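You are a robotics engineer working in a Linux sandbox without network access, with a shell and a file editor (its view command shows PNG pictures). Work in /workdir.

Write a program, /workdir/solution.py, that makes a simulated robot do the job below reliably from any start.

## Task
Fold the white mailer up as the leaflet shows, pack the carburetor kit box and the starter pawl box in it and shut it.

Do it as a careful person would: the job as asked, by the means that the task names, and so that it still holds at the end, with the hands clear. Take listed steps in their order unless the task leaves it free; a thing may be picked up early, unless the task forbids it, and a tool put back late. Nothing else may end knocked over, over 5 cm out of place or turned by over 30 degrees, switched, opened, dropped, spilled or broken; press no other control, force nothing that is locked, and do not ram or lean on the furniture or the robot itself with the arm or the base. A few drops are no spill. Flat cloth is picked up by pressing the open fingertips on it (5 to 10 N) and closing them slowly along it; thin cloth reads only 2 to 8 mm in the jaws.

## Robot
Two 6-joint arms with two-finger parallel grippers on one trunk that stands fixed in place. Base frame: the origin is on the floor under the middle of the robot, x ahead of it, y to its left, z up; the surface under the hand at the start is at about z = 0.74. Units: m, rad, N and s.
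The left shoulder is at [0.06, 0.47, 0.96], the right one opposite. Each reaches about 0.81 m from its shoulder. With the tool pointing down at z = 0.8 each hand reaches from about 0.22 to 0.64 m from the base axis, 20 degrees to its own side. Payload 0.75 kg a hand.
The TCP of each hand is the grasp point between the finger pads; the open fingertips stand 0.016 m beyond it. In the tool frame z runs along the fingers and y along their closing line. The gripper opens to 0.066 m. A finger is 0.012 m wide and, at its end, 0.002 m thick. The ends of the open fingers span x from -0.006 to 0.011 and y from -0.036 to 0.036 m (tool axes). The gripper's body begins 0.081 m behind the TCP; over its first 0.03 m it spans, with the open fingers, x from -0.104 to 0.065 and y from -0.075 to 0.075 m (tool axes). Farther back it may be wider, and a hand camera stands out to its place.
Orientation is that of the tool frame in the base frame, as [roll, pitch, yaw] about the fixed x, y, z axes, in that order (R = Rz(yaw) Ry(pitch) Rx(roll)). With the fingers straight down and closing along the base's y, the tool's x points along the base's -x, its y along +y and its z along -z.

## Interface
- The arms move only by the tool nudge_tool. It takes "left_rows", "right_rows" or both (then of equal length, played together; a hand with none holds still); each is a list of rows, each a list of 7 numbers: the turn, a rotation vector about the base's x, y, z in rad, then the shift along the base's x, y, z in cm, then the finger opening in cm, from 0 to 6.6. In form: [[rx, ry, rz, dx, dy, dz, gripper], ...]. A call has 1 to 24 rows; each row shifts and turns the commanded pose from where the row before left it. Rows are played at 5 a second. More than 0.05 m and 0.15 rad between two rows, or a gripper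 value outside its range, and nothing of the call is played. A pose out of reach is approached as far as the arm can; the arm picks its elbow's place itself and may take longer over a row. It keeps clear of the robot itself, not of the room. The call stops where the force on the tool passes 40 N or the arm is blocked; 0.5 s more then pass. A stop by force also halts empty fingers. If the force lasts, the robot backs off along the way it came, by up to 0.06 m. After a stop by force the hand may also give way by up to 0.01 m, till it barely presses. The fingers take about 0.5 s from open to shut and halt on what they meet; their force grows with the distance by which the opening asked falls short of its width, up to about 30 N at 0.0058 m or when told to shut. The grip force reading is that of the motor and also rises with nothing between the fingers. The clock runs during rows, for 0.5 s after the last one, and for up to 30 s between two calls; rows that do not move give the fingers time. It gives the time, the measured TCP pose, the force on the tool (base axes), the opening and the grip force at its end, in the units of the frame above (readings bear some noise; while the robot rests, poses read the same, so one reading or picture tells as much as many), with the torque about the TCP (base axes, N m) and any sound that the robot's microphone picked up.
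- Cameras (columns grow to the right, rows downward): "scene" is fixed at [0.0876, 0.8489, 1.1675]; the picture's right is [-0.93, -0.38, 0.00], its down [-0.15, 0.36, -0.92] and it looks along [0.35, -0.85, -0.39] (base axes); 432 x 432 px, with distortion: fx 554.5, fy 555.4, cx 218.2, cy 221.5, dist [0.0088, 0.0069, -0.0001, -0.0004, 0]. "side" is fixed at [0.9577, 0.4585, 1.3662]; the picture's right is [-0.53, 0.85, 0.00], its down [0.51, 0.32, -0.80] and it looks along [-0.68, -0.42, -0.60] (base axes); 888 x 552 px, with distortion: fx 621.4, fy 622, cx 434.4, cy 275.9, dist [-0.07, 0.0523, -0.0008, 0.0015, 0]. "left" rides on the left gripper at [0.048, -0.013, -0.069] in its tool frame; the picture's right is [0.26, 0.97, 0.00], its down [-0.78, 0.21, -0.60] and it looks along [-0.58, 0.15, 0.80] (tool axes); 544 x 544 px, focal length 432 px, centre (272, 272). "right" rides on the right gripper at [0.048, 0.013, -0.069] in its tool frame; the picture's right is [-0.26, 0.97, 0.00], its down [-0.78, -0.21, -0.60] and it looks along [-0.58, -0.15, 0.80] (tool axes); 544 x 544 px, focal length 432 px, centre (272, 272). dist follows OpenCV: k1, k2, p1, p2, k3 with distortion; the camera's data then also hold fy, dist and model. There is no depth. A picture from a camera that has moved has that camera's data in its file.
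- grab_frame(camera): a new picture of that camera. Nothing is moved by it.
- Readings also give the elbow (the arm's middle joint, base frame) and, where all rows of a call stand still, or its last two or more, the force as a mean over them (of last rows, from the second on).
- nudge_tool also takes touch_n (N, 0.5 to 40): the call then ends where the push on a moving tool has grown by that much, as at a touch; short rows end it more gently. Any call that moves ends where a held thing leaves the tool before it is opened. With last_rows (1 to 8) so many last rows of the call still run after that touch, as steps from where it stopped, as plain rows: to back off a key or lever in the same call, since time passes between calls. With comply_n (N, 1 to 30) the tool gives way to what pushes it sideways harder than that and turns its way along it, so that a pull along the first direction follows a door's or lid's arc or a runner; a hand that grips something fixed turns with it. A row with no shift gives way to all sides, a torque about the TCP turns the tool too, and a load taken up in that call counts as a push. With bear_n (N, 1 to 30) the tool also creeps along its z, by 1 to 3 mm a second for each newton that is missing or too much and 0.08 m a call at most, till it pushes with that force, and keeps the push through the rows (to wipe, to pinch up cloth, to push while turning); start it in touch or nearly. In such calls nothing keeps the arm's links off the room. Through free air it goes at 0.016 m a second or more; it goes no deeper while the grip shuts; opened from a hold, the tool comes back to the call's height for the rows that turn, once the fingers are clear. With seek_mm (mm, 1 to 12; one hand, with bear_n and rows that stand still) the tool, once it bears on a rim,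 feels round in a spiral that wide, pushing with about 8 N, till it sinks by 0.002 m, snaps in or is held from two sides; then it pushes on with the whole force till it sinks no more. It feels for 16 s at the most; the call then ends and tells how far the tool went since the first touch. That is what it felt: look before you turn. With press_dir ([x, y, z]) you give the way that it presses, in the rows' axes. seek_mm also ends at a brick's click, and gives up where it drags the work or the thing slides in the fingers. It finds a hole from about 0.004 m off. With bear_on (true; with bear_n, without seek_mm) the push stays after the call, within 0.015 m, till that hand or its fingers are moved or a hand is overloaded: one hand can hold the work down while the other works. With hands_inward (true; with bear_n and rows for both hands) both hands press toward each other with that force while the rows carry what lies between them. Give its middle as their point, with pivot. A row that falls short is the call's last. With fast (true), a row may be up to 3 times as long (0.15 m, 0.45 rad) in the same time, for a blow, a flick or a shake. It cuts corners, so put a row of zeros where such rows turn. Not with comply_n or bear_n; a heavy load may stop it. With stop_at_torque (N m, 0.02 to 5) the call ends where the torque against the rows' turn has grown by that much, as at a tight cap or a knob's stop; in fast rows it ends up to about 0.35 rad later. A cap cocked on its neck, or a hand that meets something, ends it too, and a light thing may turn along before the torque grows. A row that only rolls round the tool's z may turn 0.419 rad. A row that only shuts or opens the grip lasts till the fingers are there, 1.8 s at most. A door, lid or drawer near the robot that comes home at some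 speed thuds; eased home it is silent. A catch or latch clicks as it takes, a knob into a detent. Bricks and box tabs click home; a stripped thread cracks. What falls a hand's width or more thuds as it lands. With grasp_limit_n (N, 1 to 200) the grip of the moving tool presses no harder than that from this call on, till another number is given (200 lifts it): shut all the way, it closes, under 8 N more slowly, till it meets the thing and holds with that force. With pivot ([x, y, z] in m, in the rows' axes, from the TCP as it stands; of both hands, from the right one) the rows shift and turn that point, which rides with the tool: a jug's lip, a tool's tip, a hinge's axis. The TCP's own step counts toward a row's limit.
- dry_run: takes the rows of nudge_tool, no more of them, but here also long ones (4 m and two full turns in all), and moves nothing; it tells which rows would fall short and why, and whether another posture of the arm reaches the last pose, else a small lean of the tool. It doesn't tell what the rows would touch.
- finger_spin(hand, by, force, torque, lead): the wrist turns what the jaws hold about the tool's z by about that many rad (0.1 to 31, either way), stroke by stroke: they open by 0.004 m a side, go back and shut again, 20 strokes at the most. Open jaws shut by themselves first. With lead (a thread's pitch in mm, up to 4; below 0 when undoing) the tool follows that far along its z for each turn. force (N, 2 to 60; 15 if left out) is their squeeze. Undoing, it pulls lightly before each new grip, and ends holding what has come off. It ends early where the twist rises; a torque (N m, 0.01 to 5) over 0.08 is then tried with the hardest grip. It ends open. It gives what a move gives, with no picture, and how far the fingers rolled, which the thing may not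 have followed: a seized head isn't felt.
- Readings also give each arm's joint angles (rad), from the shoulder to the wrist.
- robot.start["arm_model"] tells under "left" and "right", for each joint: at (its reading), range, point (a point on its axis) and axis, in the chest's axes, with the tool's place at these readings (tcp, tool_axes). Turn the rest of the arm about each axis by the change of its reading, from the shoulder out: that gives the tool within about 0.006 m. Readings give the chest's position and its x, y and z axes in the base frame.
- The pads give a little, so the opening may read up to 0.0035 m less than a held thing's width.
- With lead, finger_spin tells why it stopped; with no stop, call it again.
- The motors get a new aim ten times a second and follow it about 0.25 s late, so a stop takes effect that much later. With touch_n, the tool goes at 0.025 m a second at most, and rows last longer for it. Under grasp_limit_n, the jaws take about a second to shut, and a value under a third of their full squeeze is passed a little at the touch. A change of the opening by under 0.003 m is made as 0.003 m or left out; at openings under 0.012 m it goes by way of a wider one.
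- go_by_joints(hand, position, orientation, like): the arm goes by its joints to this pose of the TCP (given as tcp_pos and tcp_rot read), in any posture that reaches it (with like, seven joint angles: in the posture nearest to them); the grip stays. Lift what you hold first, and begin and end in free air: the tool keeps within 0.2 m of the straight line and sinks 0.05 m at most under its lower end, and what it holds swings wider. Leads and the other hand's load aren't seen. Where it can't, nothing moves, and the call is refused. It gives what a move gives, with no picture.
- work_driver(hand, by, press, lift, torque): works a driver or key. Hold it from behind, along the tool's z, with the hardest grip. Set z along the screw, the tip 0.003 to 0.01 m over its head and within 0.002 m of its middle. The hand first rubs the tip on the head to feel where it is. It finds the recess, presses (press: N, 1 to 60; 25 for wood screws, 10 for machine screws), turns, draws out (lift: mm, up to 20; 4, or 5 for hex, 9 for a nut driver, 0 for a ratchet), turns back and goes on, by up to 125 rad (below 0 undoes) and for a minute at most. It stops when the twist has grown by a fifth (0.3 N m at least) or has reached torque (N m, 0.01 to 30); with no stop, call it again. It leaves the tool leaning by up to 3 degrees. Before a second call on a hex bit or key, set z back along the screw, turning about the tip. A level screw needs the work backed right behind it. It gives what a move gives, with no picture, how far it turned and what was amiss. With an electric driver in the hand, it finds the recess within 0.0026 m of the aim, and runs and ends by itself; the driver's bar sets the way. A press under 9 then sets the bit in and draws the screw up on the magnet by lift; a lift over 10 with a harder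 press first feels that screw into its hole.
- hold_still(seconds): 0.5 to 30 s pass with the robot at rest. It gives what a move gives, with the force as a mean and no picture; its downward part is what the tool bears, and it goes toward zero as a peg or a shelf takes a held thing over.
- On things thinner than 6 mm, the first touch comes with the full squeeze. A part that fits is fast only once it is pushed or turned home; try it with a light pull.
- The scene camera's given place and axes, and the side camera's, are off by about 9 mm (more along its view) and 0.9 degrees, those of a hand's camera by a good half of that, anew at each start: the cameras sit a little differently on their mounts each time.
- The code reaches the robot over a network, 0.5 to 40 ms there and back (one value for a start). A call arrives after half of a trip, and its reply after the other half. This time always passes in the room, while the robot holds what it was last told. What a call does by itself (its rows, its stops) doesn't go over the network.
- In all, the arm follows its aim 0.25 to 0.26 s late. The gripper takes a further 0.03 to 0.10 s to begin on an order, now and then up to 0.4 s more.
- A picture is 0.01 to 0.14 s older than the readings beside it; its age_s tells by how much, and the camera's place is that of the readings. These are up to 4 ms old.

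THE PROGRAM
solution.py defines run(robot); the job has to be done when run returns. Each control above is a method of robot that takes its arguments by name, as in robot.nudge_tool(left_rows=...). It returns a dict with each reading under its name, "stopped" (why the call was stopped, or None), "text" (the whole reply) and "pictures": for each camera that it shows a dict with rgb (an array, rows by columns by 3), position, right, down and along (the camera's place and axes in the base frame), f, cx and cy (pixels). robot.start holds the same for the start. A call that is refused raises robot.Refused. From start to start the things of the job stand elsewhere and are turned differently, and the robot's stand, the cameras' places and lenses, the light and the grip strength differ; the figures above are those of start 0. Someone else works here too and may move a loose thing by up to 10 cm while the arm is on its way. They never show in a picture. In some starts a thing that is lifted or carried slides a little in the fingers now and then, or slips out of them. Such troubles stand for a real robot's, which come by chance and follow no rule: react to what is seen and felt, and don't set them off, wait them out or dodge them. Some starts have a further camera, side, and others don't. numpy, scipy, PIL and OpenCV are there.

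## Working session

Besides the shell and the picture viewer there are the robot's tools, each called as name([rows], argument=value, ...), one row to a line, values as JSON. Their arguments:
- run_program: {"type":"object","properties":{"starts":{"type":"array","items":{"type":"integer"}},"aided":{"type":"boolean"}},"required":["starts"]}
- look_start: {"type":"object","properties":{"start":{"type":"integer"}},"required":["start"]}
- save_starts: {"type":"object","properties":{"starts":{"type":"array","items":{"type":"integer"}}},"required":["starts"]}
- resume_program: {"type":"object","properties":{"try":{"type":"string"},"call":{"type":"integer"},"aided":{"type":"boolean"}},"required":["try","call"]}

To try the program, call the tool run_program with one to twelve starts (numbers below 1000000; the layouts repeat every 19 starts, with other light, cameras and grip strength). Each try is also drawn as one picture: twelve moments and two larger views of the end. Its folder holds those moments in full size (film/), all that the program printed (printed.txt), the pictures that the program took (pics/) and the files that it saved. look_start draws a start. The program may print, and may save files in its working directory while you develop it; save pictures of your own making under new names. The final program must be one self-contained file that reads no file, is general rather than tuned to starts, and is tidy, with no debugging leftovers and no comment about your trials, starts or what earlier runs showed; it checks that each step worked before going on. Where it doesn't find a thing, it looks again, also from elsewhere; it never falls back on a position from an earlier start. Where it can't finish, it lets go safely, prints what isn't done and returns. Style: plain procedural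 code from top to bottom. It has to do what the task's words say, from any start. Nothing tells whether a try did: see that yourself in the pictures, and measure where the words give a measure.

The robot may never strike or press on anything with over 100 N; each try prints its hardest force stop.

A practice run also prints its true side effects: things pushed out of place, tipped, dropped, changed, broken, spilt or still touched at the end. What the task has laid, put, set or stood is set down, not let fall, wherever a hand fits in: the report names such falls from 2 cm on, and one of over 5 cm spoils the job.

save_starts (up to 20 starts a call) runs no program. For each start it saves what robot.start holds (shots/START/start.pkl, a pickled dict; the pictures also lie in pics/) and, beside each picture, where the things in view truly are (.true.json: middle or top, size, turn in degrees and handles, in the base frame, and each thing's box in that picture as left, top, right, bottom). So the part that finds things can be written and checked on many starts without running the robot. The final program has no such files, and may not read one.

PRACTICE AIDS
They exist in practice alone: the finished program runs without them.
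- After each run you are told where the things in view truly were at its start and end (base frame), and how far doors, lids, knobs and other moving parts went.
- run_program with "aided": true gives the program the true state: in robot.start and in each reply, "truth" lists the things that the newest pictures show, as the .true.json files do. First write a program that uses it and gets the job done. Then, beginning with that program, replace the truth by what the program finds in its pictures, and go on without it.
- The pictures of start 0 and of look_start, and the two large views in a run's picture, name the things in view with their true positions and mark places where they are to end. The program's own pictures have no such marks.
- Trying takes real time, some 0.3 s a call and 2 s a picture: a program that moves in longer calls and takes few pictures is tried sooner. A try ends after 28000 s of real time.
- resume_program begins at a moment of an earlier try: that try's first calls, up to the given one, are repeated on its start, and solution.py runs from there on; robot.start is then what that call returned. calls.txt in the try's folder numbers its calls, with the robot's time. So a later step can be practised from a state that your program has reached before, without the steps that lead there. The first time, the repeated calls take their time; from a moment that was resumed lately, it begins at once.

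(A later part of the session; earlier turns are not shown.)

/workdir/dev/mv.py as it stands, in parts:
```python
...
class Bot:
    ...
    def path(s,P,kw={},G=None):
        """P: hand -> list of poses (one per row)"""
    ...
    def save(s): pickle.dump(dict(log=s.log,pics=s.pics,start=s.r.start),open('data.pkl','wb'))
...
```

run_program(starts=[112,113,114,115,116,117,118,129])

```text
start 112: the program ran to its end; ended at 1366 s after 749 calls; force stops 0; side effects: none; picture: runs/077_start112/film.png
truly, at the start (base frame, m): white mailer middle [0.346, -0.11, 0.741], turned -99.0 degrees; carburetor kit box middle [0.34, 0.269, 0.749], turned 25.0 degrees; white mailer inside top [0.35, -0.111, 0.743], turned -99.0 degrees; starter pawl box middle [0.465, -0.356, 0.75], turned -77.0 degrees; white mailer right back ear middle [0.413, -0.23, 0.741], turned to 0.0 degrees (shut 90.0, open 0.0); white mailer left inner wall middle [0.377, 0.085, 0.741], turned to -0.0 degrees (shut 90.0, open 0.0); white mailer right outer wall middle [0.327, -0.231, 0.741], turned to -0.0 degrees (shut 90.0, open 0.0); white mailer right wall top middle [0.321, -0.269, 0.741], turned to -0.0 degrees (shut 90.0, open 0.0); white mailer left wall top middle [0.371, 0.049, 0.741], turned to -0.0 degrees (shut 90.0, open 0.0); white mailer right inner wall middle [0.315, -0.305, 0.741], turned to -0.0 degrees (shut 90.0, open 0.0); white mailer left outer wall middle [0.366, 0.012, 0.741], turned to -0.0 degrees (shut 90.0, open 0.0); white mailer right lid wing middle [0.498, -0.238, 0.741], turned to 0.0 degrees (shut 90.0, open 0.0); white mailer left front ear middle [0.28, 0.01, 0.741], turned to -0.0 degrees (shut 90.0, open 0.0); white mailer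 back wall middle [0.431, -0.123, 0.741], turned to -0.0 degrees (shut 90.0, open 0.0); white mailer right front ear middle [0.246, -0.203, 0.741], turned to -0.0 degrees (shut 90.0, open 0.0); white mailer left back ear middle [0.447, -0.017, 0.741], turned to 0.0 degrees (shut 90.0, open 0.0)
truly, at the end (base frame, m): white mailer middle [0.366, -0.005, 0.741], turned -89.0 degrees; white mailer right wall top middle [0.367, -0.09, 0.81], turned to 93.6 degrees (shut 90.0, open 0.0); white mailer left wall top middle [0.365, 0.08, 0.81], turned to 93.8 degrees (shut 90.0, open 0.0); white mailer right outer wall middle [0.367, -0.093, 0.776], turned to 89.6 degrees (shut 90.0, open 0.0); white mailer left outer wall middle [0.365, 0.084, 0.776], turned to 89.6 degrees (shut 90.0, open 0.0); white mailer left front ear middle [0.336, 0.08, 0.775], turned to 89.5 degrees (shut 90.0, open 0.0); white mailer right inner wall middle [0.367, -0.086, 0.776], turned to 85.8 degrees (shut 90.0, open 0.0); white mailer left inner wall middle [0.365, 0.076, 0.776], turned to 85.5 degrees (shut 90.0, open 0.0); white mailer right lid wing middle [0.369, -0.078, 0.783], turned to 98.8 degrees (shut 90.0, open 0.0); white mailer left lid wing middle [0.367, 0.068, 0.783], turned to 98.9 degrees (shut 90.0, open 0.0); white mailer lid middle [0.366, -0.005, 0.808], turned to 91.3 degrees (shut 90.0, open 0.0); white mailer front wall middle [0.314, -0.006, 0.776], turned to 89.3 degrees (shut 90.0, open 0.0); white mailer tuck flap middle [0.317, -0.006, 0.775], turned to 88.3 degrees (shut 90.0, open 0.0); white mailer back wall middle [0.417, -0.004, 0.776], turned to 91.1 degrees (shut 90.0, open 0.0); yellow towel middle [0.474, -0.715, 0.763], its own corners [[0.461, -0.703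, 0.743], [0.436, -0.816, 0.772], [0.4, -0.776, 0.756], [0.578, -0.662, 0.745]], 23% lying open
truly, parts that move: white mailer right back ear turns from 90 (shut) to 0 (open) degrees: 0 at the start, -65.6 to 172 on the way, 89.5 at the end; white mailer left inner wall turns from 90 (shut) to 0 (open) degrees: -0 at the start, -0 to 110 on the way, 85.5 at the end; white mailer right outer wall turns from 90 (shut) to 0 (open) degrees: -0 at the start, -6.6 to 90.7 on the way, 89.6 at the end; white mailer right wall top turns from 90 (shut) to 0 (open) degrees: -0 at the start, -0.1 to 99 on the way, 93.6 at the end; white mailer left wall top turns from 90 (shut) to 0 (open) degrees: -0 at the start, -0 to 99.2 on the way, 93.8 at the end; white mailer right inner wall turns from 90 (shut) to 0 (open) degrees: -0 at the start, -0.1 to 110 on the way, 85.8 at the end; white mailer left outer wall turns from 90 (shut) to 0 (open) degrees: -0 at the start, -7.5 to 90.6 on the way, 89.6 at the end; white mailer right lid wing turns from 90 (shut) to 0 (open) degrees: 0 at the start, -17.3 to 172 on the way, 98.8 at the end
The mailer is folded, packed and shut.

start 113: the program ran to its end; ended at 1546 s after 864 calls; force stops 0; side effects: none; picture: runs/077_start113/film.png
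truly, at the start (base frame, m): white mailer middle [0.419, -0.002, 0.741], turned 139.0 degrees; carburetor kit box middle [0.368, 0.304, 0.749], turned -136.0 degrees; white mailer inside top [0.416, -0.005, 0.743], turned 139.0 degrees; starter pawl box middle [0.395, -0.408, 0.75], turned -46.0 degrees; white mailer left lid wing middle [0.385, -0.197, 0.741], turned to 0.0 degrees (shut 90.0, open 0.0); white mailer left back ear middle [0.445, -0.136, 0.741], turned to 0.0 degrees (shut 90.0, open 0.0); white mailer lid middle [0.307, -0.131, 0.741], turned to -0.0 degrees (shut 90.0, open 0.0); white mailer tuck flap middle [0.255, -0.192, 0.741], turned to -0.0 degrees (shut 90.0, open 0.0); white mailer back wall middle [0.363, -0.067, 0.741], turned to -0.0 degrees (shut 90.0, open 0.0); white mailer right wall top middle [0.297, 0.103, 0.741], turned to -0.0 degrees (shut 90.0, open 0.0); white mailer right inner wall middle [0.269, 0.128, 0.741], turned to -0.0 degrees (shut 90.0, open 0.0); white mailer right outer wall middle [0.326, 0.079, 0.741], turned to -0.0 degrees (shut 90.0, open 0.0); white mailer right back ear middle [0.282, 0.005, 0.741], turned to 0.0 degrees (shut 90.0, open 0.0); white mailer left outer wall middle [0.512, -0.082, 0.741], turned to -0.0 degrees (shut 90.0, open 0.0); white mailer left wall top middle [0.541, -0.107, 0.741], turned to -0.0 degrees (shut 90.0, open 0.0); white mailer right lid wing middle [0.23, -0.063, 0.741], turned to 0.0 degrees (shut 90.0, open 0.0)
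truly, at the end (base frame, m): white mailer left wall top middle [0.358, 0.09, 0.811], turned to 89.1 degrees (shut 90.0, open 0.0); white mailer right wall top middle [0.367, -0.08, 0.811], turned to 89.3 degrees (shut 90.0, open 0.0); white mailer left outer wall middle [0.358, 0.093, 0.776], turned to 89.6 degrees (shut 90.0, open 0.0); white mailer right outer wall middle [0.367, -0.083, 0.776], turned to 89.6 degrees (shut 90.0, open 0.0); white mailer left front ear middle [0.329, 0.088, 0.775], turned to 89.5 degrees (shut 90.0, open 0.0); white mailer left inner wall middle [0.358, 0.086, 0.777], turned to 90.3 degrees (shut 90.0, open 0.0); white mailer right inner wall middle [0.367, -0.076, 0.777], turned to 90.1 degrees (shut 90.0, open 0.0); white mailer left lid wing middle [0.361, 0.078, 0.783], turned to 98.7 degrees (shut 90.0, open 0.0); white mailer right lid wing middle [0.368, -0.068, 0.783], turned to 98.8 degrees (shut 90.0, open 0.0); white mailer lid middle [0.363, 0.005, 0.808], turned to 91.4 degrees (shut 90.0, open 0.0); white mailer front wall middle [0.311, 0.002, 0.776], turned to 89.3 degrees (shut 90.0, open 0.0); white mailer tuck flap middle [0.314, 0.002, 0.775], turned to 88.3 degrees (shut 90.0, open 0.0); white mailer back wall middle [0.413, 0.008, 0.776], turned to 91.1 degrees (shut 90.0, open 0.0)
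truly, parts that move: white mailer left lid wing turns from 90 (shut) to 0 (open) degrees: 0 at the start, 0 to 172 on the way, 98.7 at the end; white mailer left back ear turns from 90 (shut) to 0 (open) degrees: 0 at the start, -54.7 to 172 on the way, 89.5 at the end; white mailer lid turns from 90 (shut) to 0 (open) degrees: -0 at the start, -1.2 to 91.5 on the way, 91.4 at the end; white mailer tuck flap turns from 90 (shut) to 0 (open) degrees: -0 at the start, -0 to 146.7 on the way, 88.3 at the end; white mailer back wall turns from 90 (shut) to 0 (open) degrees: -0 at the start, -0 to 155.7 on the way, 91.1 at the end; white mailer right wall top turns from 90 (shut) to 0 (open) degrees: -0 at the start, -0 to 96 on the way, 89.3 at the end; white mailer right inner wall turns from 90 (shut) to 0 (open) degrees: -0 at the start, -0 to 112 on the way, 90.1 at the end; white mailer right outer wall turns from 90 (shut) to 0 (open) degrees: -0 at the start, -5.7 to 91.1 on the way, 89.6 at the end
While trying to pack the carburetor kit box: the carburetor kit box is no longer where it was seen.
The mailer is folded, packed and shut.

start 114: the program ran to its end; ended at 1446 s after 819 calls; force stops 0; side effects: none; picture: runs/077_start114/film.png
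truly, at the start (base frame, m): white mailer middle [0.302, 0.092, 0.741], turned -75.0 degrees; carburetor kit box middle [0.374, 0.375, 0.749], turned 40.0 degrees; white mailer inside top [0.306, 0.093, 0.743], turned -75.0 degrees; starter pawl box middle [0.335, -0.19, 0.75], turned -77.0 degrees; white mailer right wall top middle [0.345, -0.063, 0.741], turned to -0.0 degrees (shut 90.0, open 0.0); white mailer right inner wall middle [0.354, -0.099, 0.741], turned to -0.0 degrees (shut 90.0, open 0.0); white mailer right outer wall middle [0.335, -0.026, 0.741], turned to -0.0 degrees (shut 90.0, open 0.0); white mailer left lid wing middle [0.439, 0.236, 0.741], turned to 0.0 degrees (shut 90.0, open 0.0); white mailer right front ear middle [0.249, -0.034, 0.741], turned to -0.0 degrees (shut 90.0, open 0.0); white mailer right back ear middle [0.412, 0.011, 0.741], turned to 0.0 degrees (shut 90.0, open 0.0); white mailer left back ear middle [0.356, 0.218, 0.741], turned to 0.0 degrees (shut 90.0, open 0.0); white mailer left inner wall middle [0.251, 0.283, 0.741], turned to -0.0 degrees (shut 90.0, open 0.0); white mailer left wall top middle [0.26, 0.248, 0.741], turned to -0.0 degrees (shut 90.0, open 0.0); white mailer right lid wing middle [0.493, 0.038, 0.741], turned to 0.0 degrees (shut 90.0, open 0.0); white mailer front wall middle [0.22, 0.07, 0.741], turned to 0.0 degrees (shut 90.0, open 0.0); white mailer back wall middle [0.386, 0.115, 0.741], turned to -0.0 degrees (shut 90.0, open 0.0)
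truly, at the end (base frame, m): white mailer right wall top middle [0.355, -0.1, 0.811], turned to 80.7 degrees (shut 90.0, open 0.0); white mailer right outer wall middle [0.355, -0.104, 0.776], turned to 89.7 degrees (shut 90.0, open 0.0); white mailer right inner wall middle [0.356, -0.097, 0.778], turned to 98.6 degrees (shut 90.0, open 0.0); white mailer left wall top middle [0.364, 0.07, 0.81], turned to 90.5 degrees (shut 90.0, open 0.0); yellow towel middle [0.424, -0.615, 0.763], its own corners [[0.411, -0.603, 0.743], [0.386, -0.716, 0.772], [0.35, -0.676, 0.756], [0.528, -0.562, 0.745]], 23% lying open; white mailer left outer wall middle [0.365, 0.073, 0.776], turned to 89.6 degrees (shut 90.0, open 0.0); white mailer left front ear middle [0.335, 0.071, 0.775], turned to 89.8 degrees (shut 90.0, open 0.0); white mailer left inner wall middle [0.364, 0.066, 0.777], turned to 88.9 degrees (shut 90.0, open 0.0); white mailer left lid wing middle [0.366, 0.058, 0.783], turned to 98.8 degrees (shut 90.0, open 0.0); white mailer lid middle [0.36, -0.015, 0.808], turned to 91.3 degrees (shut 90.0, open 0.0); white mailer tuck flap middle [0.311, -0.013, 0.775], turned to 88.4 degrees (shut 90.0, open 0.0); white mailer front wall middle [0.308, -0.013, 0.776], turned to 89.3 degrees (shut 90.0, open 0.0); white mailer back wall middle [0.411, -0.018, 0.776], turned to 91.1 degrees (shut 90.0, open 0.0)
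truly, parts that move: white mailer right wall top turns from 90 (shut) to 0 (open) degrees: -0 at the start, -0 to 98.2 on the way, 80.7 at the end; white mailer right inner wall turns from 90 (shut) to 0 (open) degrees: -0 at the start, -0 to 111.4 on the way, 98.6 at the end; white mailer right outer wall turns from 90 (shut) to 0 (open) degrees: -0 at the start, -4.2 to 90.7 on the way, 89.7 at the end; white mailer left lid wing turns from 90 (shut) to 0 (open) degrees: 0 at the start, 0 to 172 on the way, 98.8 at the end; white mailer right front ear turns from 90 (shut) to 0 (open) degrees: -0 at the start, -51.6 to 172 on the way, 89.5 at the end; white mailer right back ear turns from 90 (shut) to 0 (open) degrees: 0 at the start, -62 to 172 on the way, 89.5 at the end; white mailer left back ear turns from 90 (shut) to 0 (open) degrees: 0 at the start, -62 to 172 on the way, 89.5 at the end; white mailer left inner wall turns from 90 (shut) to 0 (open) degrees: -0 at the start, -0 to 111.9 on the way, 88.9 at the end
The mailer is folded, packed and shut.

start 115: the program ran to its end; ended at 1385 s after 758 calls; force stops 0; side effects: none; picture: runs/077_start115/film.png
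truly, at the start (base frame, m): white mailer middle [0.363, -0.087, 0.741], turned -108.0 degrees; carburetor kit box middle [0.431, 0.238, 0.749], turned 173.0 degrees; white mailer inside top [0.366, -0.088, 0.743], turned -108.0 degrees; starter pawl box middle [0.581, -0.306, 0.75], turned -151.0 degrees; white mailer left front ear middle [0.315, 0.041, 0.741], turned to -0.0 degrees (shut 90.0, open 0.0); white mailer left wall top middle [0.412, 0.066, 0.741], turned to -0.0 degrees (shut 90.0, open 0.0); white mailer left outer wall middle [0.4, 0.03, 0.741], turned to -0.0 degrees (shut 90.0, open 0.0); white mailer left inner wall middle [0.423, 0.101, 0.741], turned to -0.0 degrees (shut 90.0, open 0.0); white mailer right back ear middle [0.41, -0.215, 0.741], turned to 0.0 degrees (shut 90.0, open 0.0); white mailer right outer wall middle [0.325, -0.204, 0.741], turned to -0.0 degrees (shut 90.0, open 0.0); white mailer right wall top middle [0.314, -0.24, 0.741], turned to -0.0 degrees (shut 90.0, open 0.0); white mailer front wall middle [0.281, -0.061, 0.741], turned to 0.0 degrees (shut 90.0, open 0.0); white mailer back wall middle [0.445, -0.113, 0.741], turned to -0.0 degrees (shut 90.0, open 0.0); white mailer left back ear middle [0.476, -0.01, 0.741], turned to 0.0 degrees (shut 90.0, open 0.0); white mailer right inner wall middle [0.302, -0.275, 0.741], turned to -0.0 degrees (shut 90.0, open 0.0); white mailer right front ear middle [0.249, -0.164, 0.741], turned to -0.0 degrees (shut 90.0, open 0.0)
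truly, at the end (base frame, m): white mailer right wall top middle [0.356, -0.097, 0.81], turned to 93.8 degrees (shut 90.0, open 0.0); white mailer left wall top middle [0.359, 0.073, 0.81], turned to 93.9 degrees (shut 90.0, open 0.0); white mailer right outer wall middle [0.356, -0.1, 0.776], turned to 89.6 degrees (shut 90.0, open 0.0); white mailer right inner wall middle [0.356, -0.093, 0.776], turned to 85.6 degrees (shut 90.0, open 0.0); white mailer left outer wall middle [0.359, 0.077, 0.776], turned to 89.6 degrees (shut 90.0, open 0.0); white mailer left front ear middle [0.33, 0.074, 0.775], turned to 89.5 degrees (shut 90.0, open 0.0); white mailer left inner wall middle [0.359, 0.07, 0.776], turned to 85.5 degrees (shut 90.0, open 0.0); white mailer left lid wing middle [0.36, 0.061, 0.783], turned to 98.6 degrees (shut 90.0, open 0.0); white mailer lid middle [0.358, -0.012, 0.808], turned to 91.3 degrees (shut 90.0, open 0.0); white mailer front wall middle [0.305, -0.011, 0.776], turned to 89.3 degrees (shut 90.0, open 0.0); white mailer tuck flap middle [0.308, -0.011, 0.775], turned to 88.3 degrees (shut 90.0, open 0.0); white mailer back wall middle [0.408, -0.013, 0.776], turned to 91.1 degrees (shut 90.0, open 0.0)
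truly, parts that move: white mailer left front ear turns from 90 (shut) to 0 (open) degrees: -0 at the start, -32.5 to 172 on the way, 89.5 at the end; white mailer left wall top turns from 90 (shut) to 0 (open) degrees: -0 at the start, -0 to 99.1 on the way, 93.9 at the end; white mailer left outer wall turns from 90 (shut) to 0 (open) degrees: -0 at the start, -10.7 to 90.6 on the way, 89.6 at the end; white mailer left inner wall turns from 90 (shut) to 0 (open) degrees: -0 at the start, -0 to 109.7 on the way, 85.5 at the end; white mailer right back ear turns from 90 (shut) to 0 (open) degrees: 0 at the start, -64.8 to 172 on the way, 89.5 at the end; white mailer right outer wall turns from 90 (shut) to 0 (open) degrees: -0 at the start, -6.7 to 90.7 on the way, 89.6 at the end; white mailer right wall top turns from 90 (shut) to 0 (open) degrees: -0 at the start, -0 to 98.5 on the way, 93.8 at the end; white mailer front wall turns from 90 (shut) to 0 (open) degrees: 0 at the start, 0 to 149.7 on the way, 89.3 at the end
The mailer is folded, packed and shut.

start 116: the program ran to its end; ended at 1474 s after 832 calls; force stops 0; side effects: none; picture: runs/077_start116/film.png
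truly, at the start (base frame, m): white mailer middle [0.374, 0.073, 0.741], turned -55.0 degrees; carburetor kit box middle [0.294, 0.374, 0.749], turned -50.0 degrees; white mailer inside top [0.377, 0.075, 0.743], turned -55.0 degrees; starter pawl box middle [0.336, -0.328, 0.75], turned 4.0 degrees; white mailer right front ear middle [0.367, -0.064, 0.741], turned to -0.0 degrees (shut 90.0, open 0.0); white mailer right outer wall middle [0.445, -0.027, 0.741], turned to -0.0 degrees (shut 90.0, open 0.0); white mailer front wall middle [0.304, 0.024, 0.741], turned to 0.0 degrees (shut 90.0, open 0.0); white mailer right wall top middle [0.467, -0.058, 0.741], turned to -0.0 degrees (shut 90.0, open 0.0); white mailer right inner wall middle [0.488, -0.088, 0.741], turned to -0.0 degrees (shut 90.0, open 0.0); white mailer left back ear middle [0.38, 0.21, 0.741], turned to 0.0 degrees (shut 90.0, open 0.0); white mailer left outer wall middle [0.303, 0.173, 0.741], turned to -0.0 degrees (shut 90.0, open 0.0); white mailer right back ear middle [0.505, 0.034, 0.741], turned to 0.0 degrees (shut 90.0, open 0.0); white mailer left wall top middle [0.281, 0.204, 0.741], turned to -0.0 degrees (shut 90.0, open 0.0); white mailer left inner wall middle [0.259, 0.234, 0.741], turned to -0.0 degrees (shut 90.0, open 0.0); white mailer left lid wing middle [0.453, 0.255, 0.741], turned to 0.0 degrees (shut 90.0, open 0.0); white mailer left front ear middle [0.242, 0.112, 0.741], turned to -0.0 degrees (shut 90.0, open 0.0)
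truly, at the end (base frame, m): white mailer middle [0.362, -0.009, 0.741], turned -91.0 degrees; white mailer right wall top middle [0.361, -0.095, 0.811], turned to 85.3 degrees (shut 90.0, open 0.0); white mailer right outer wall middle [0.361, -0.098, 0.776], turned to 89.6 degrees (shut 90.0, open 0.0); white mailer right inner wall middle [0.361, -0.091, 0.777], turned to 94.1 degrees (shut 90.0, open 0.0); white mailer left wall top middle [0.364, 0.076, 0.81], turned to 94.0 degrees (shut 90.0, open 0.0); white mailer left outer wall middle [0.364, 0.079, 0.776], turned to 89.6 degrees (shut 90.0, open 0.0); white mailer left front ear middle [0.334, 0.076, 0.775], turned to 90.0 degrees (shut 90.0, open 0.0); white mailer left inner wall middle [0.363, 0.072, 0.776], turned to 85.4 degrees (shut 90.0, open 0.0); white mailer left lid wing middle [0.365, 0.064, 0.783], turned to 98.6 degrees (shut 90.0, open 0.0); yellow towel middle [0.474, -0.615, 0.763], its own corners [[0.461, -0.603, 0.743], [0.436, -0.716, 0.772], [0.4, -0.676, 0.756], [0.578, -0.562, 0.745]], 23% lying open; white mailer lid middle [0.362, -0.009, 0.808], turned to 91.2 degrees (shut 90.0, open 0.0); white mailer tuck flap middle [0.313, -0.009, 0.776], turned to 88.5 degrees (shut 90.0, open 0.0); white mailer front wall middle [0.31, -0.009, 0.776], turned to 89.3 degrees (shut 90.0, open 0.0); white mailer back wall middle [0.413, -0.01, 0.776], turned to 91.1 degrees (shut 90.0, open 0.0)
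truly, parts that move: white mailer right front ear turns from 90 (shut) to 0 (open) degrees: -0 at the start, -33.5 to 172 on the way, 89.5 at the end; white mailer right outer wall turns from 90 (shut) to 0 (open) degrees: -0 at the start, -7 to 90.6 on the way, 89.6 at the end; white mailer front wall turns from 90 (shut) to 0 (open) degrees: 0 at the start, 0 to 150.1 on the way, 89.3 at the end; white mailer right wall top turns from 90 (shut) to 0 (open) degrees: -0 at the start, -0 to 98.2 on the way, 85.3 at the end; white mailer right inner wall turns from 90 (shut) to 0 (open) degrees: -0 at the start, -0 to 111.2 on the way, 94.1 at the end; white mailer left back ear turns from 90 (shut) to 0 (open) degrees: 0 at the start, -67.8 to 172 on the way, 89.5 at the end; white mailer left outer wall turns from 90 (shut) to 0 (open) degrees: -0 at the start, -11.2 to 90.6 on the way, 89.6 at the end; white mailer right back ear turns from 90 (shut) to 0 (open) degrees: 0 at the start, -67.8 to 172 on the way, 89.5 at the end
The mailer is folded, packed and shut.

start 117: the program ran to its end; ended at 1348 s after 755 calls; force stops 0; side effects: none; picture: runs/077_start117/film.png
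truly, at the start (base frame, m): white mailer middle [0.332, 0.044, 0.741], turned -57.0 degrees; carburetor kit box middle [0.3, 0.362, 0.749], turned -120.0 degrees; white mailer inside top [0.335, 0.046, 0.743], turned -57.0 degrees; starter pawl box middle [0.444, -0.213, 0.75], turned -9.0 degrees; white mailer right front ear middle [0.32, -0.093, 0.741], turned to -0.0 degrees (shut 90.0, open 0.0); white mailer right outer wall middle [0.399, -0.059, 0.741], turned to -0.0 degrees (shut 90.0, open 0.0); white mailer right wall top middle [0.42, -0.091, 0.741], turned to -0.0 degrees (shut 90.0, open 0.0); white mailer right inner wall middle [0.44, -0.122, 0.741], turned to -0.0 degrees (shut 90.0, open 0.0); white mailer left back ear middle [0.344, 0.18, 0.741], turned to 0.0 degrees (shut 90.0, open 0.0); white mailer left lid wing middle [0.418, 0.222, 0.741], turned to 0.0 degrees (shut 90.0, open 0.0); white mailer front wall middle [0.26, -0.003, 0.741], turned to 0.0 degrees (shut 90.0, open 0.0); white mailer left wall top middle [0.244, 0.178, 0.741], turned to -0.0 degrees (shut 90.0, open 0.0); white mailer left inner wall middle [0.224, 0.209, 0.741], turned to -0.0 degrees (shut 90.0, open 0.0); white mailer left outer wall middle [0.265, 0.146, 0.741], turned to -0.0 degrees (shut 90.0, open 0.0); white mailer right back ear middle [0.462, 0.0, 0.741], turned to 0.0 degrees (shut 90.0, open 0.0); white mailer back wall middle [0.404, 0.091, 0.741], turned to -0.0 degrees (shut 90.0, open 0.0)
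truly, at the end (base frame, m): white mailer right wall top middle [0.351, -0.087, 0.811], turned to 90.1 degrees (shut 90.0, open 0.0); yellow towel middle [0.424, -0.565, 0.763], its own corners [[0.411, -0.553, 0.743], [0.386, -0.666, 0.772], [0.35, -0.626, 0.756], [0.528, -0.512, 0.745]], 23% lying open; white mailer left wall top middle [0.347, 0.084, 0.811], turned to 89.2 degrees (shut 90.0, open 0.0); white mailer right outer wall middle [0.351, -0.09, 0.776], turned to 89.6 degrees (shut 90.0, open 0.0); white mailer right inner wall middle [0.351, -0.083, 0.777], turned to 89.3 degrees (shut 90.0, open 0.0); white mailer left outer wall middle [0.346, 0.087, 0.776], turned to 89.6 degrees (shut 90.0, open 0.0); white mailer left front ear middle [0.317, 0.083, 0.775], turned to 89.5 degrees (shut 90.0, open 0.0); white mailer left inner wall middle [0.347, 0.08, 0.777], turned to 90.2 degrees (shut 90.0, open 0.0); white mailer left lid wing middle [0.349, 0.072, 0.783], turned to 98.8 degrees (shut 90.0, open 0.0); white mailer lid middle [0.349, -0.002, 0.808], turned to 91.4 degrees (shut 90.0, open 0.0); white mailer front wall middle [0.297, -0.003, 0.776], turned to 89.3 degrees (shut 90.0, open 0.0); white mailer tuck flap middle [0.3, -0.003, 0.775], turned to 88.3 degrees (shut 90.0, open 0.0); white mailer back wall middle [0.4, 0.0, 0.776], turned to 91.1 degrees (shut 90.0, open 0.0)
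truly, parts that move: white mailer right front ear turns from 90 (shut) to 0 (open) degrees: -0 at the start, -49.4 to 172 on the way, 89.5 at the end; white mailer right outer wall turns from 90 (shut) to 0 (open) degrees: -0 at the start, -5.3 to 90.9 on the way, 89.6 at the end; white mailer right wall top turns from 90 (shut) to 0 (open) degrees: -0 at the start, -0 to 97 on the way, 90.1 at the end; white mailer right inner wall turns from 90 (shut) to 0 (open) degrees: -0 at the start, -0 to 109.8 on the way, 89.3 at the end; white mailer left back ear turns from 90 (shut) to 0 (open) degrees: 0 at the start, -59.8 to 172 on the way, 89.4 at the end; white mailer left lid wing turns from 90 (shut) to 0 (open) degrees: 0 at the start, 0 to 172 on the way, 98.8 at the end; white mailer front wall turns from 90 (shut) to 0 (open) degrees: 0 at the start, 0 to 154.4 on the way, 89.3 at the end; white mailer left wall top turns from 90 (shut) to 0 (open) degrees: -0 at the start, -0 to 98.2 on the way, 89.2 at the end
The mailer is folded, packed and shut.

start 118: the program ran to its end; ended at 1456 s after 805 calls; force stops 0; side effects: none; picture: runs/077_start118/film.png
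truly, at the start (base frame, m): white mailer middle [0.271, -0.044, 0.741], turned -69.0 degrees; carburetor kit box middle [0.366, 0.217, 0.749], turned -21.0 degrees; white mailer inside top [0.275, -0.043, 0.743], turned -69.0 degrees; starter pawl box middle [0.389, -0.343, 0.75], turned 124.0 degrees; white mailer left back ear middle [0.311, 0.087, 0.741], turned to 0.0 degrees (shut 90.0, open 0.0); white mailer left lid wing middle [0.392, 0.113, 0.741], turned to 0.0 degrees (shut 90.0, open 0.0); white mailer right outer wall middle [0.316, -0.159, 0.741], turned to -0.0 degrees (shut 90.0, open 0.0); white mailer right wall top middle [0.33, -0.194, 0.741], turned to -0.0 degrees (shut 90.0, open 0.0); white mailer back wall middle [0.352, -0.013, 0.741], turned to -0.0 degrees (shut 90.0, open 0.0); white mailer lid middle [0.43, 0.018, 0.741], turned to -0.0 degrees (shut 90.0, open 0.0); white mailer left outer wall middle [0.227, 0.07, 0.741], turned to -0.0 degrees (shut 90.0, open 0.0); white mailer right inner wall middle [0.343, -0.228, 0.741], turned to -0.0 degrees (shut 90.0, open 0.0); white mailer right front ear middle [0.232, -0.175, 0.741], turned to -0.0 degrees (shut 90.0, open 0.0); white mailer left wall top middle [0.213, 0.106, 0.741], turned to -0.0 degrees (shut 90.0, open 0.0); white mailer right back ear middle [0.389, -0.114, 0.741], turned to 0.0 degrees (shut 90.0, open 0.0); white mailer left inner wall middle [0.199, 0.14, 0.741], turned to -0.0 degrees (shut 90.0, open 0.0)
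truly, at the end (base frame, m): white mailer right wall top middle [0.354, -0.09, 0.81], turned to 94.0 degrees (shut 90.0, open 0.0); white mailer left wall top middle [0.354, 0.08, 0.81], turned to 93.0 degrees (shut 90.0, open 0.0); white mailer right outer wall middle [0.354, -0.094, 0.776], turned to 89.6 degrees (shut 90.0, open 0.0); white mailer left outer wall middle [0.354, 0.083, 0.776], turned to 89.6 degrees (shut 90.0, open 0.0); white mailer right inner wall middle [0.354, -0.087, 0.776], turned to 85.4 degrees (shut 90.0, open 0.0); white mailer left front ear middle [0.325, 0.08, 0.775], turned to 89.5 degrees (shut 90.0, open 0.0); white mailer left inner wall middle [0.354, 0.076, 0.777], turned to 86.4 degrees (shut 90.0, open 0.0); white mailer left lid wing middle [0.356, 0.068, 0.783], turned to 98.8 degrees (shut 90.0, open 0.0); white mailer lid middle [0.354, -0.005, 0.808], turned to 91.4 degrees (shut 90.0, open 0.0); white mailer front wall middle [0.302, -0.005, 0.776], turned to 89.3 degrees (shut 90.0, open 0.0); white mailer tuck flap middle [0.305, -0.005, 0.775], turned to 88.3 degrees (shut 90.0, open 0.0); white mailer back wall middle [0.405, -0.005, 0.776], turned to 91.1 degrees (shut 90.0, open 0.0); leaflet middle [0.683, -0.172, 0.873], turned -91.0 degrees
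truly, parts that move: white mailer left back ear turns from 90 (shut) to 0 (open) degrees: 0 at the start, -64.8 to 172 on the way, 89.5 at the end; white mailer left lid wing turns from 90 (shut) to 0 (open) degrees: 0 at the start, 0 to 172 on the way, 98.8 at the end; white mailer right outer wall turns from 90 (shut) to 0 (open) degrees: -0 at the start, -3.6 to 90.6 on the way, 89.6 at the end; white mailer right wall top turns from 90 (shut) to 0 (open) degrees: -0 at the start, -0 to 98.9 on the way, 94 at the end; white mailer back wall turns from 90 (shut) to 0 (open) degrees: -0 at the start, -0 to 158.7 on the way, 91.1 at the end; white mailer lid turns from 90 (shut) to 0 (open) degrees: -0 at the start, -1.1 to 91.5 on the way, 91.4 at the end; white mailer left outer wall turns from 90 (shut) to 0 (open) degrees: -0 at the start, -10.8 to 90.6 on the way, 89.6 at the end; white mailer right inner wall turns from 90 (shut) to 0 (open) degrees: -0 at the start, -0 to 110 on the way, 85.4 at the end
The mailer is folded, packed and shut.

start 129: the program ran to its end; ended at 1315 s after 733 calls; force stops 0; side effects: none; picture: runs/077_start129/film.png
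truly, at the start (base frame, m): white mailer middle [0.347, -0.027, 0.741], turned -86.0 degrees; carburetor kit box middle [0.329, 0.338, 0.749], turned 42.0 degrees; white mailer inside top [0.351, -0.026, 0.743], turned -86.0 degrees; starter pawl box middle [0.292, -0.367, 0.75], turned -39.0 degrees; white mailer right wall top middle [0.358, -0.187, 0.741], turned to -0.0 degrees (shut 90.0, open 0.0); white mailer right outer wall middle [0.356, -0.149, 0.741], turned to -0.0 degrees (shut 90.0, open 0.0); white mailer right inner wall middle [0.361, -0.224, 0.741], turned to -0.0 degrees (shut 90.0, open 0.0); white mailer right back ear middle [0.439, -0.128, 0.741], turned to 0.0 degrees (shut 90.0, open 0.0); white mailer right front ear middle [0.27, -0.14, 0.741], turned to -0.0 degrees (shut 90.0, open 0.0); white mailer right lid wing middle [0.523, -0.117, 0.741], turned to 0.0 degrees (shut 90.0, open 0.0); white mailer back wall middle [0.433, -0.02, 0.741], turned to -0.0 degrees (shut 90.0, open 0.0); white mailer front wall middle [0.261, -0.033, 0.741], turned to 0.0 degrees (shut 90.0, open 0.0); white mailer lid middle [0.517, -0.014, 0.741], turned to -0.0 degrees (shut 90.0, open 0.0); white mailer left front ear middle [0.255, 0.075, 0.741], turned to -0.0 degrees (shut 90.0, open 0.0); white mailer left outer wall middle [0.338, 0.096, 0.741], turned to -0.0 degrees (shut 90.0, open 0.0); white mailer left wall top middle [0.335, 0.134, 0.741], turned to -0.0 degrees (shut 90.0, open 0.0)
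truly, at the end (base frame, m): white mailer left wall top middle [0.365, 0.092, 0.81], turned to 93.1 degrees (shut 90.0, open 0.0); white mailer right wall top middle [0.372, -0.079, 0.81], turned to 93.0 degrees (shut 90.0, open 0.0); white mailer left outer wall middle [0.365, 0.095, 0.776], turned to 89.6 degrees (shut 90.0, open 0.0); white mailer left front ear middle [0.336, 0.09, 0.775], turned to 89.5 degrees (shut 90.0, open 0.0); white mailer left inner wall middle [0.366, 0.088, 0.777], turned to 86.3 degrees (shut 90.0, open 0.0); white mailer left lid wing middle [0.368, 0.08, 0.783], turned to 98.7 degrees (shut 90.0, open 0.0); white mailer right outer wall middle [0.372, -0.082, 0.776], turned to 89.6 degrees (shut 90.0, open 0.0); white mailer right inner wall middle [0.372, -0.075, 0.777], turned to 86.4 degrees (shut 90.0, open 0.0); white mailer lid middle [0.369, 0.007, 0.808], turned to 91.3 degrees (shut 90.0, open 0.0); yellow towel middle [0.474, -0.665, 0.763], its own corners [[0.461, -0.653, 0.743], [0.436, -0.766, 0.772], [0.4, -0.726, 0.756], [0.578, -0.612, 0.745]], 23% lying open; white mailer front wall middle [0.317, 0.005, 0.776], turned to 89.3 degrees (shut 90.0, open 0.0); white mailer tuck flap middle [0.32, 0.005, 0.775], turned to 88.3 degrees (shut 90.0, open 0.0); white mailer back wall middle [0.42, 0.009, 0.776], turned to 91.1 degrees (shut 90.0, open 0.0)
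truly, parts that move: white mailer right wall top turns from 90 (shut) to 0 (open) degrees: -0 at the start, -0 to 98.5 on the way, 93 at the end; white mailer right outer wall turns from 90 (shut) to 0 (open) degrees: -0 at the start, -4.5 to 90.8 on the way, 89.6 at the end; white mailer right inner wall turns from 90 (shut) to 0 (open) degrees: -0 at the start, -0 to 109.5 on the way, 86.4 at the end; white mailer right back ear turns from 90 (shut) to 0 (open) degrees: 0 at the start, -62 to 172 on the way, 89.5 at the end; white mailer right front ear turns from 90 (shut) to 0 (open) degrees: -0 at the start, -56 to 172 on the way, 89.5 at the end; white mailer right lid wing turns from 90 (shut) to 0 (open) degrees: 0 at the start, -21.2 to 172 on the way, 99 at the end; white mailer back wall turns from 90 (shut) to 0 (open) degrees: -0 at the start, -0 to 158 on the way, 91.1 at the end; white mailer front wall turns from 90 (shut) to 0 (open) degrees: 0 at the start, 0 to 156.2 on the way, 89.3 at the end
The mailer is folded, packed and shut.
```

View /workdir/runs/077_start113/film.png

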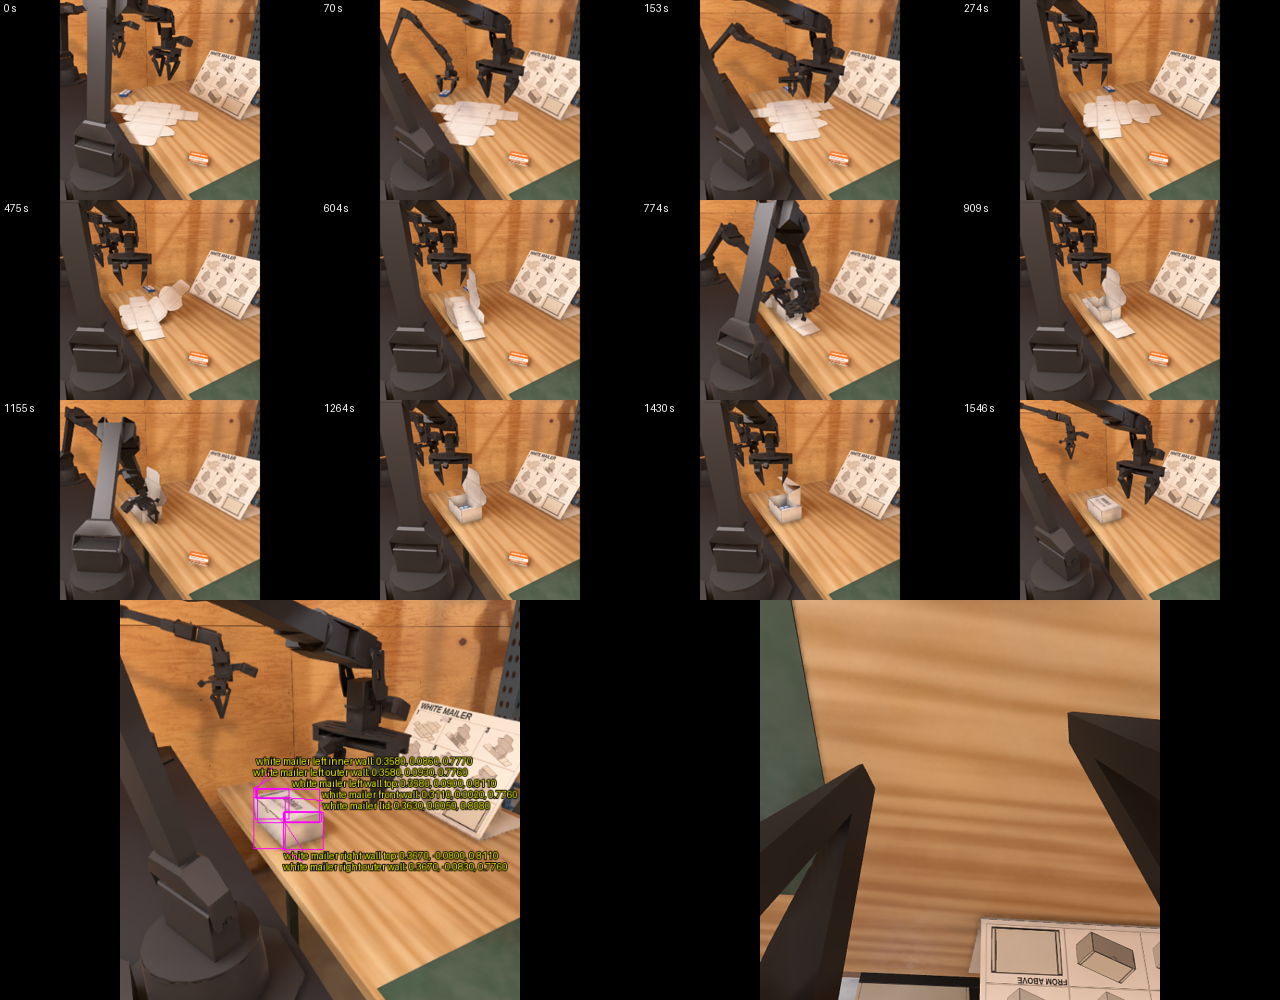

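```bash
cd /workdir; cat dev/last2.py; ls runs/077_start113/pics | tail -30; ls runs/077_start113/film
```

```text
import sys,glob
from PIL import Image
n=int(sys.argv[2]) if len(sys.argv)>2 else 2
fs=[f for f in sorted(glob.glob(f'/workdir/runs/{sys.argv[1]}*/pics/*.png')) if 'left' in f or 'right' in f][-n:]
im=Image.new('RGB',(544*min(n,3),544*((n+2)//3)))
for i,f in enumerate(fs): im.paste(Image.open(f),(i%3*544,i//3*544))
im.save('/tmp/m.png'); print(fs)
822_right.json
822_right.png
823_scene.json
823_scene.png
824_side.json
824_side.png
849_left.json
849_left.png
850_right.json
850_right.png
851_scene.json
851_scene.png
852_side.json
852_side.png
877_left.json
877_left.png
878_right.json
878_right.png
879_scene.json
879_scene.png
880_side.json
880_side.png
908_left.json
908_left.png
909_right.json
909_right.png
910_scene.json
910_scene.png
911_side.json
911_side.png
00_0s.png
01_70s.png
02_153s.png
03_274s.png
04_475s.png
05_604s.png
06_774s.png
07_909s.png
08_1155s.png
09_1264s.png
10_1430s.png
11_1546s.png
```

```bash
cd /workdir; cat > dev/inside.py <<'E'
import sys,glob,os
from PIL import Image, ImageDraw
runs=sorted(glob.glob(f'/workdir/runs/{sys.argv[1]}_*'))
n=len(runs); W=300
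im=Image.new('RGB',(W*6,W*((n+2)//3)))
for i,r in enumerate(runs):
    fs=sorted(glob.glob(r+'/pics/*_left.png'),key=lambda f:int(os.path.basename(f).split('_')[0]))
    for j,f in enumerate((fs[-4],fs[-1])):
        t=Image.open(f).crop((72,72,472,472)).resize((W,W)); ImageDraw.Draw(t).text((4,4),r[-8:],fill='yellow')
        im.paste(t,((i%3*2+j)*W,i//3*W))
im.save('/tmp/m.png')
E
python dev/inside.py 077
```

```text
(no output)
```

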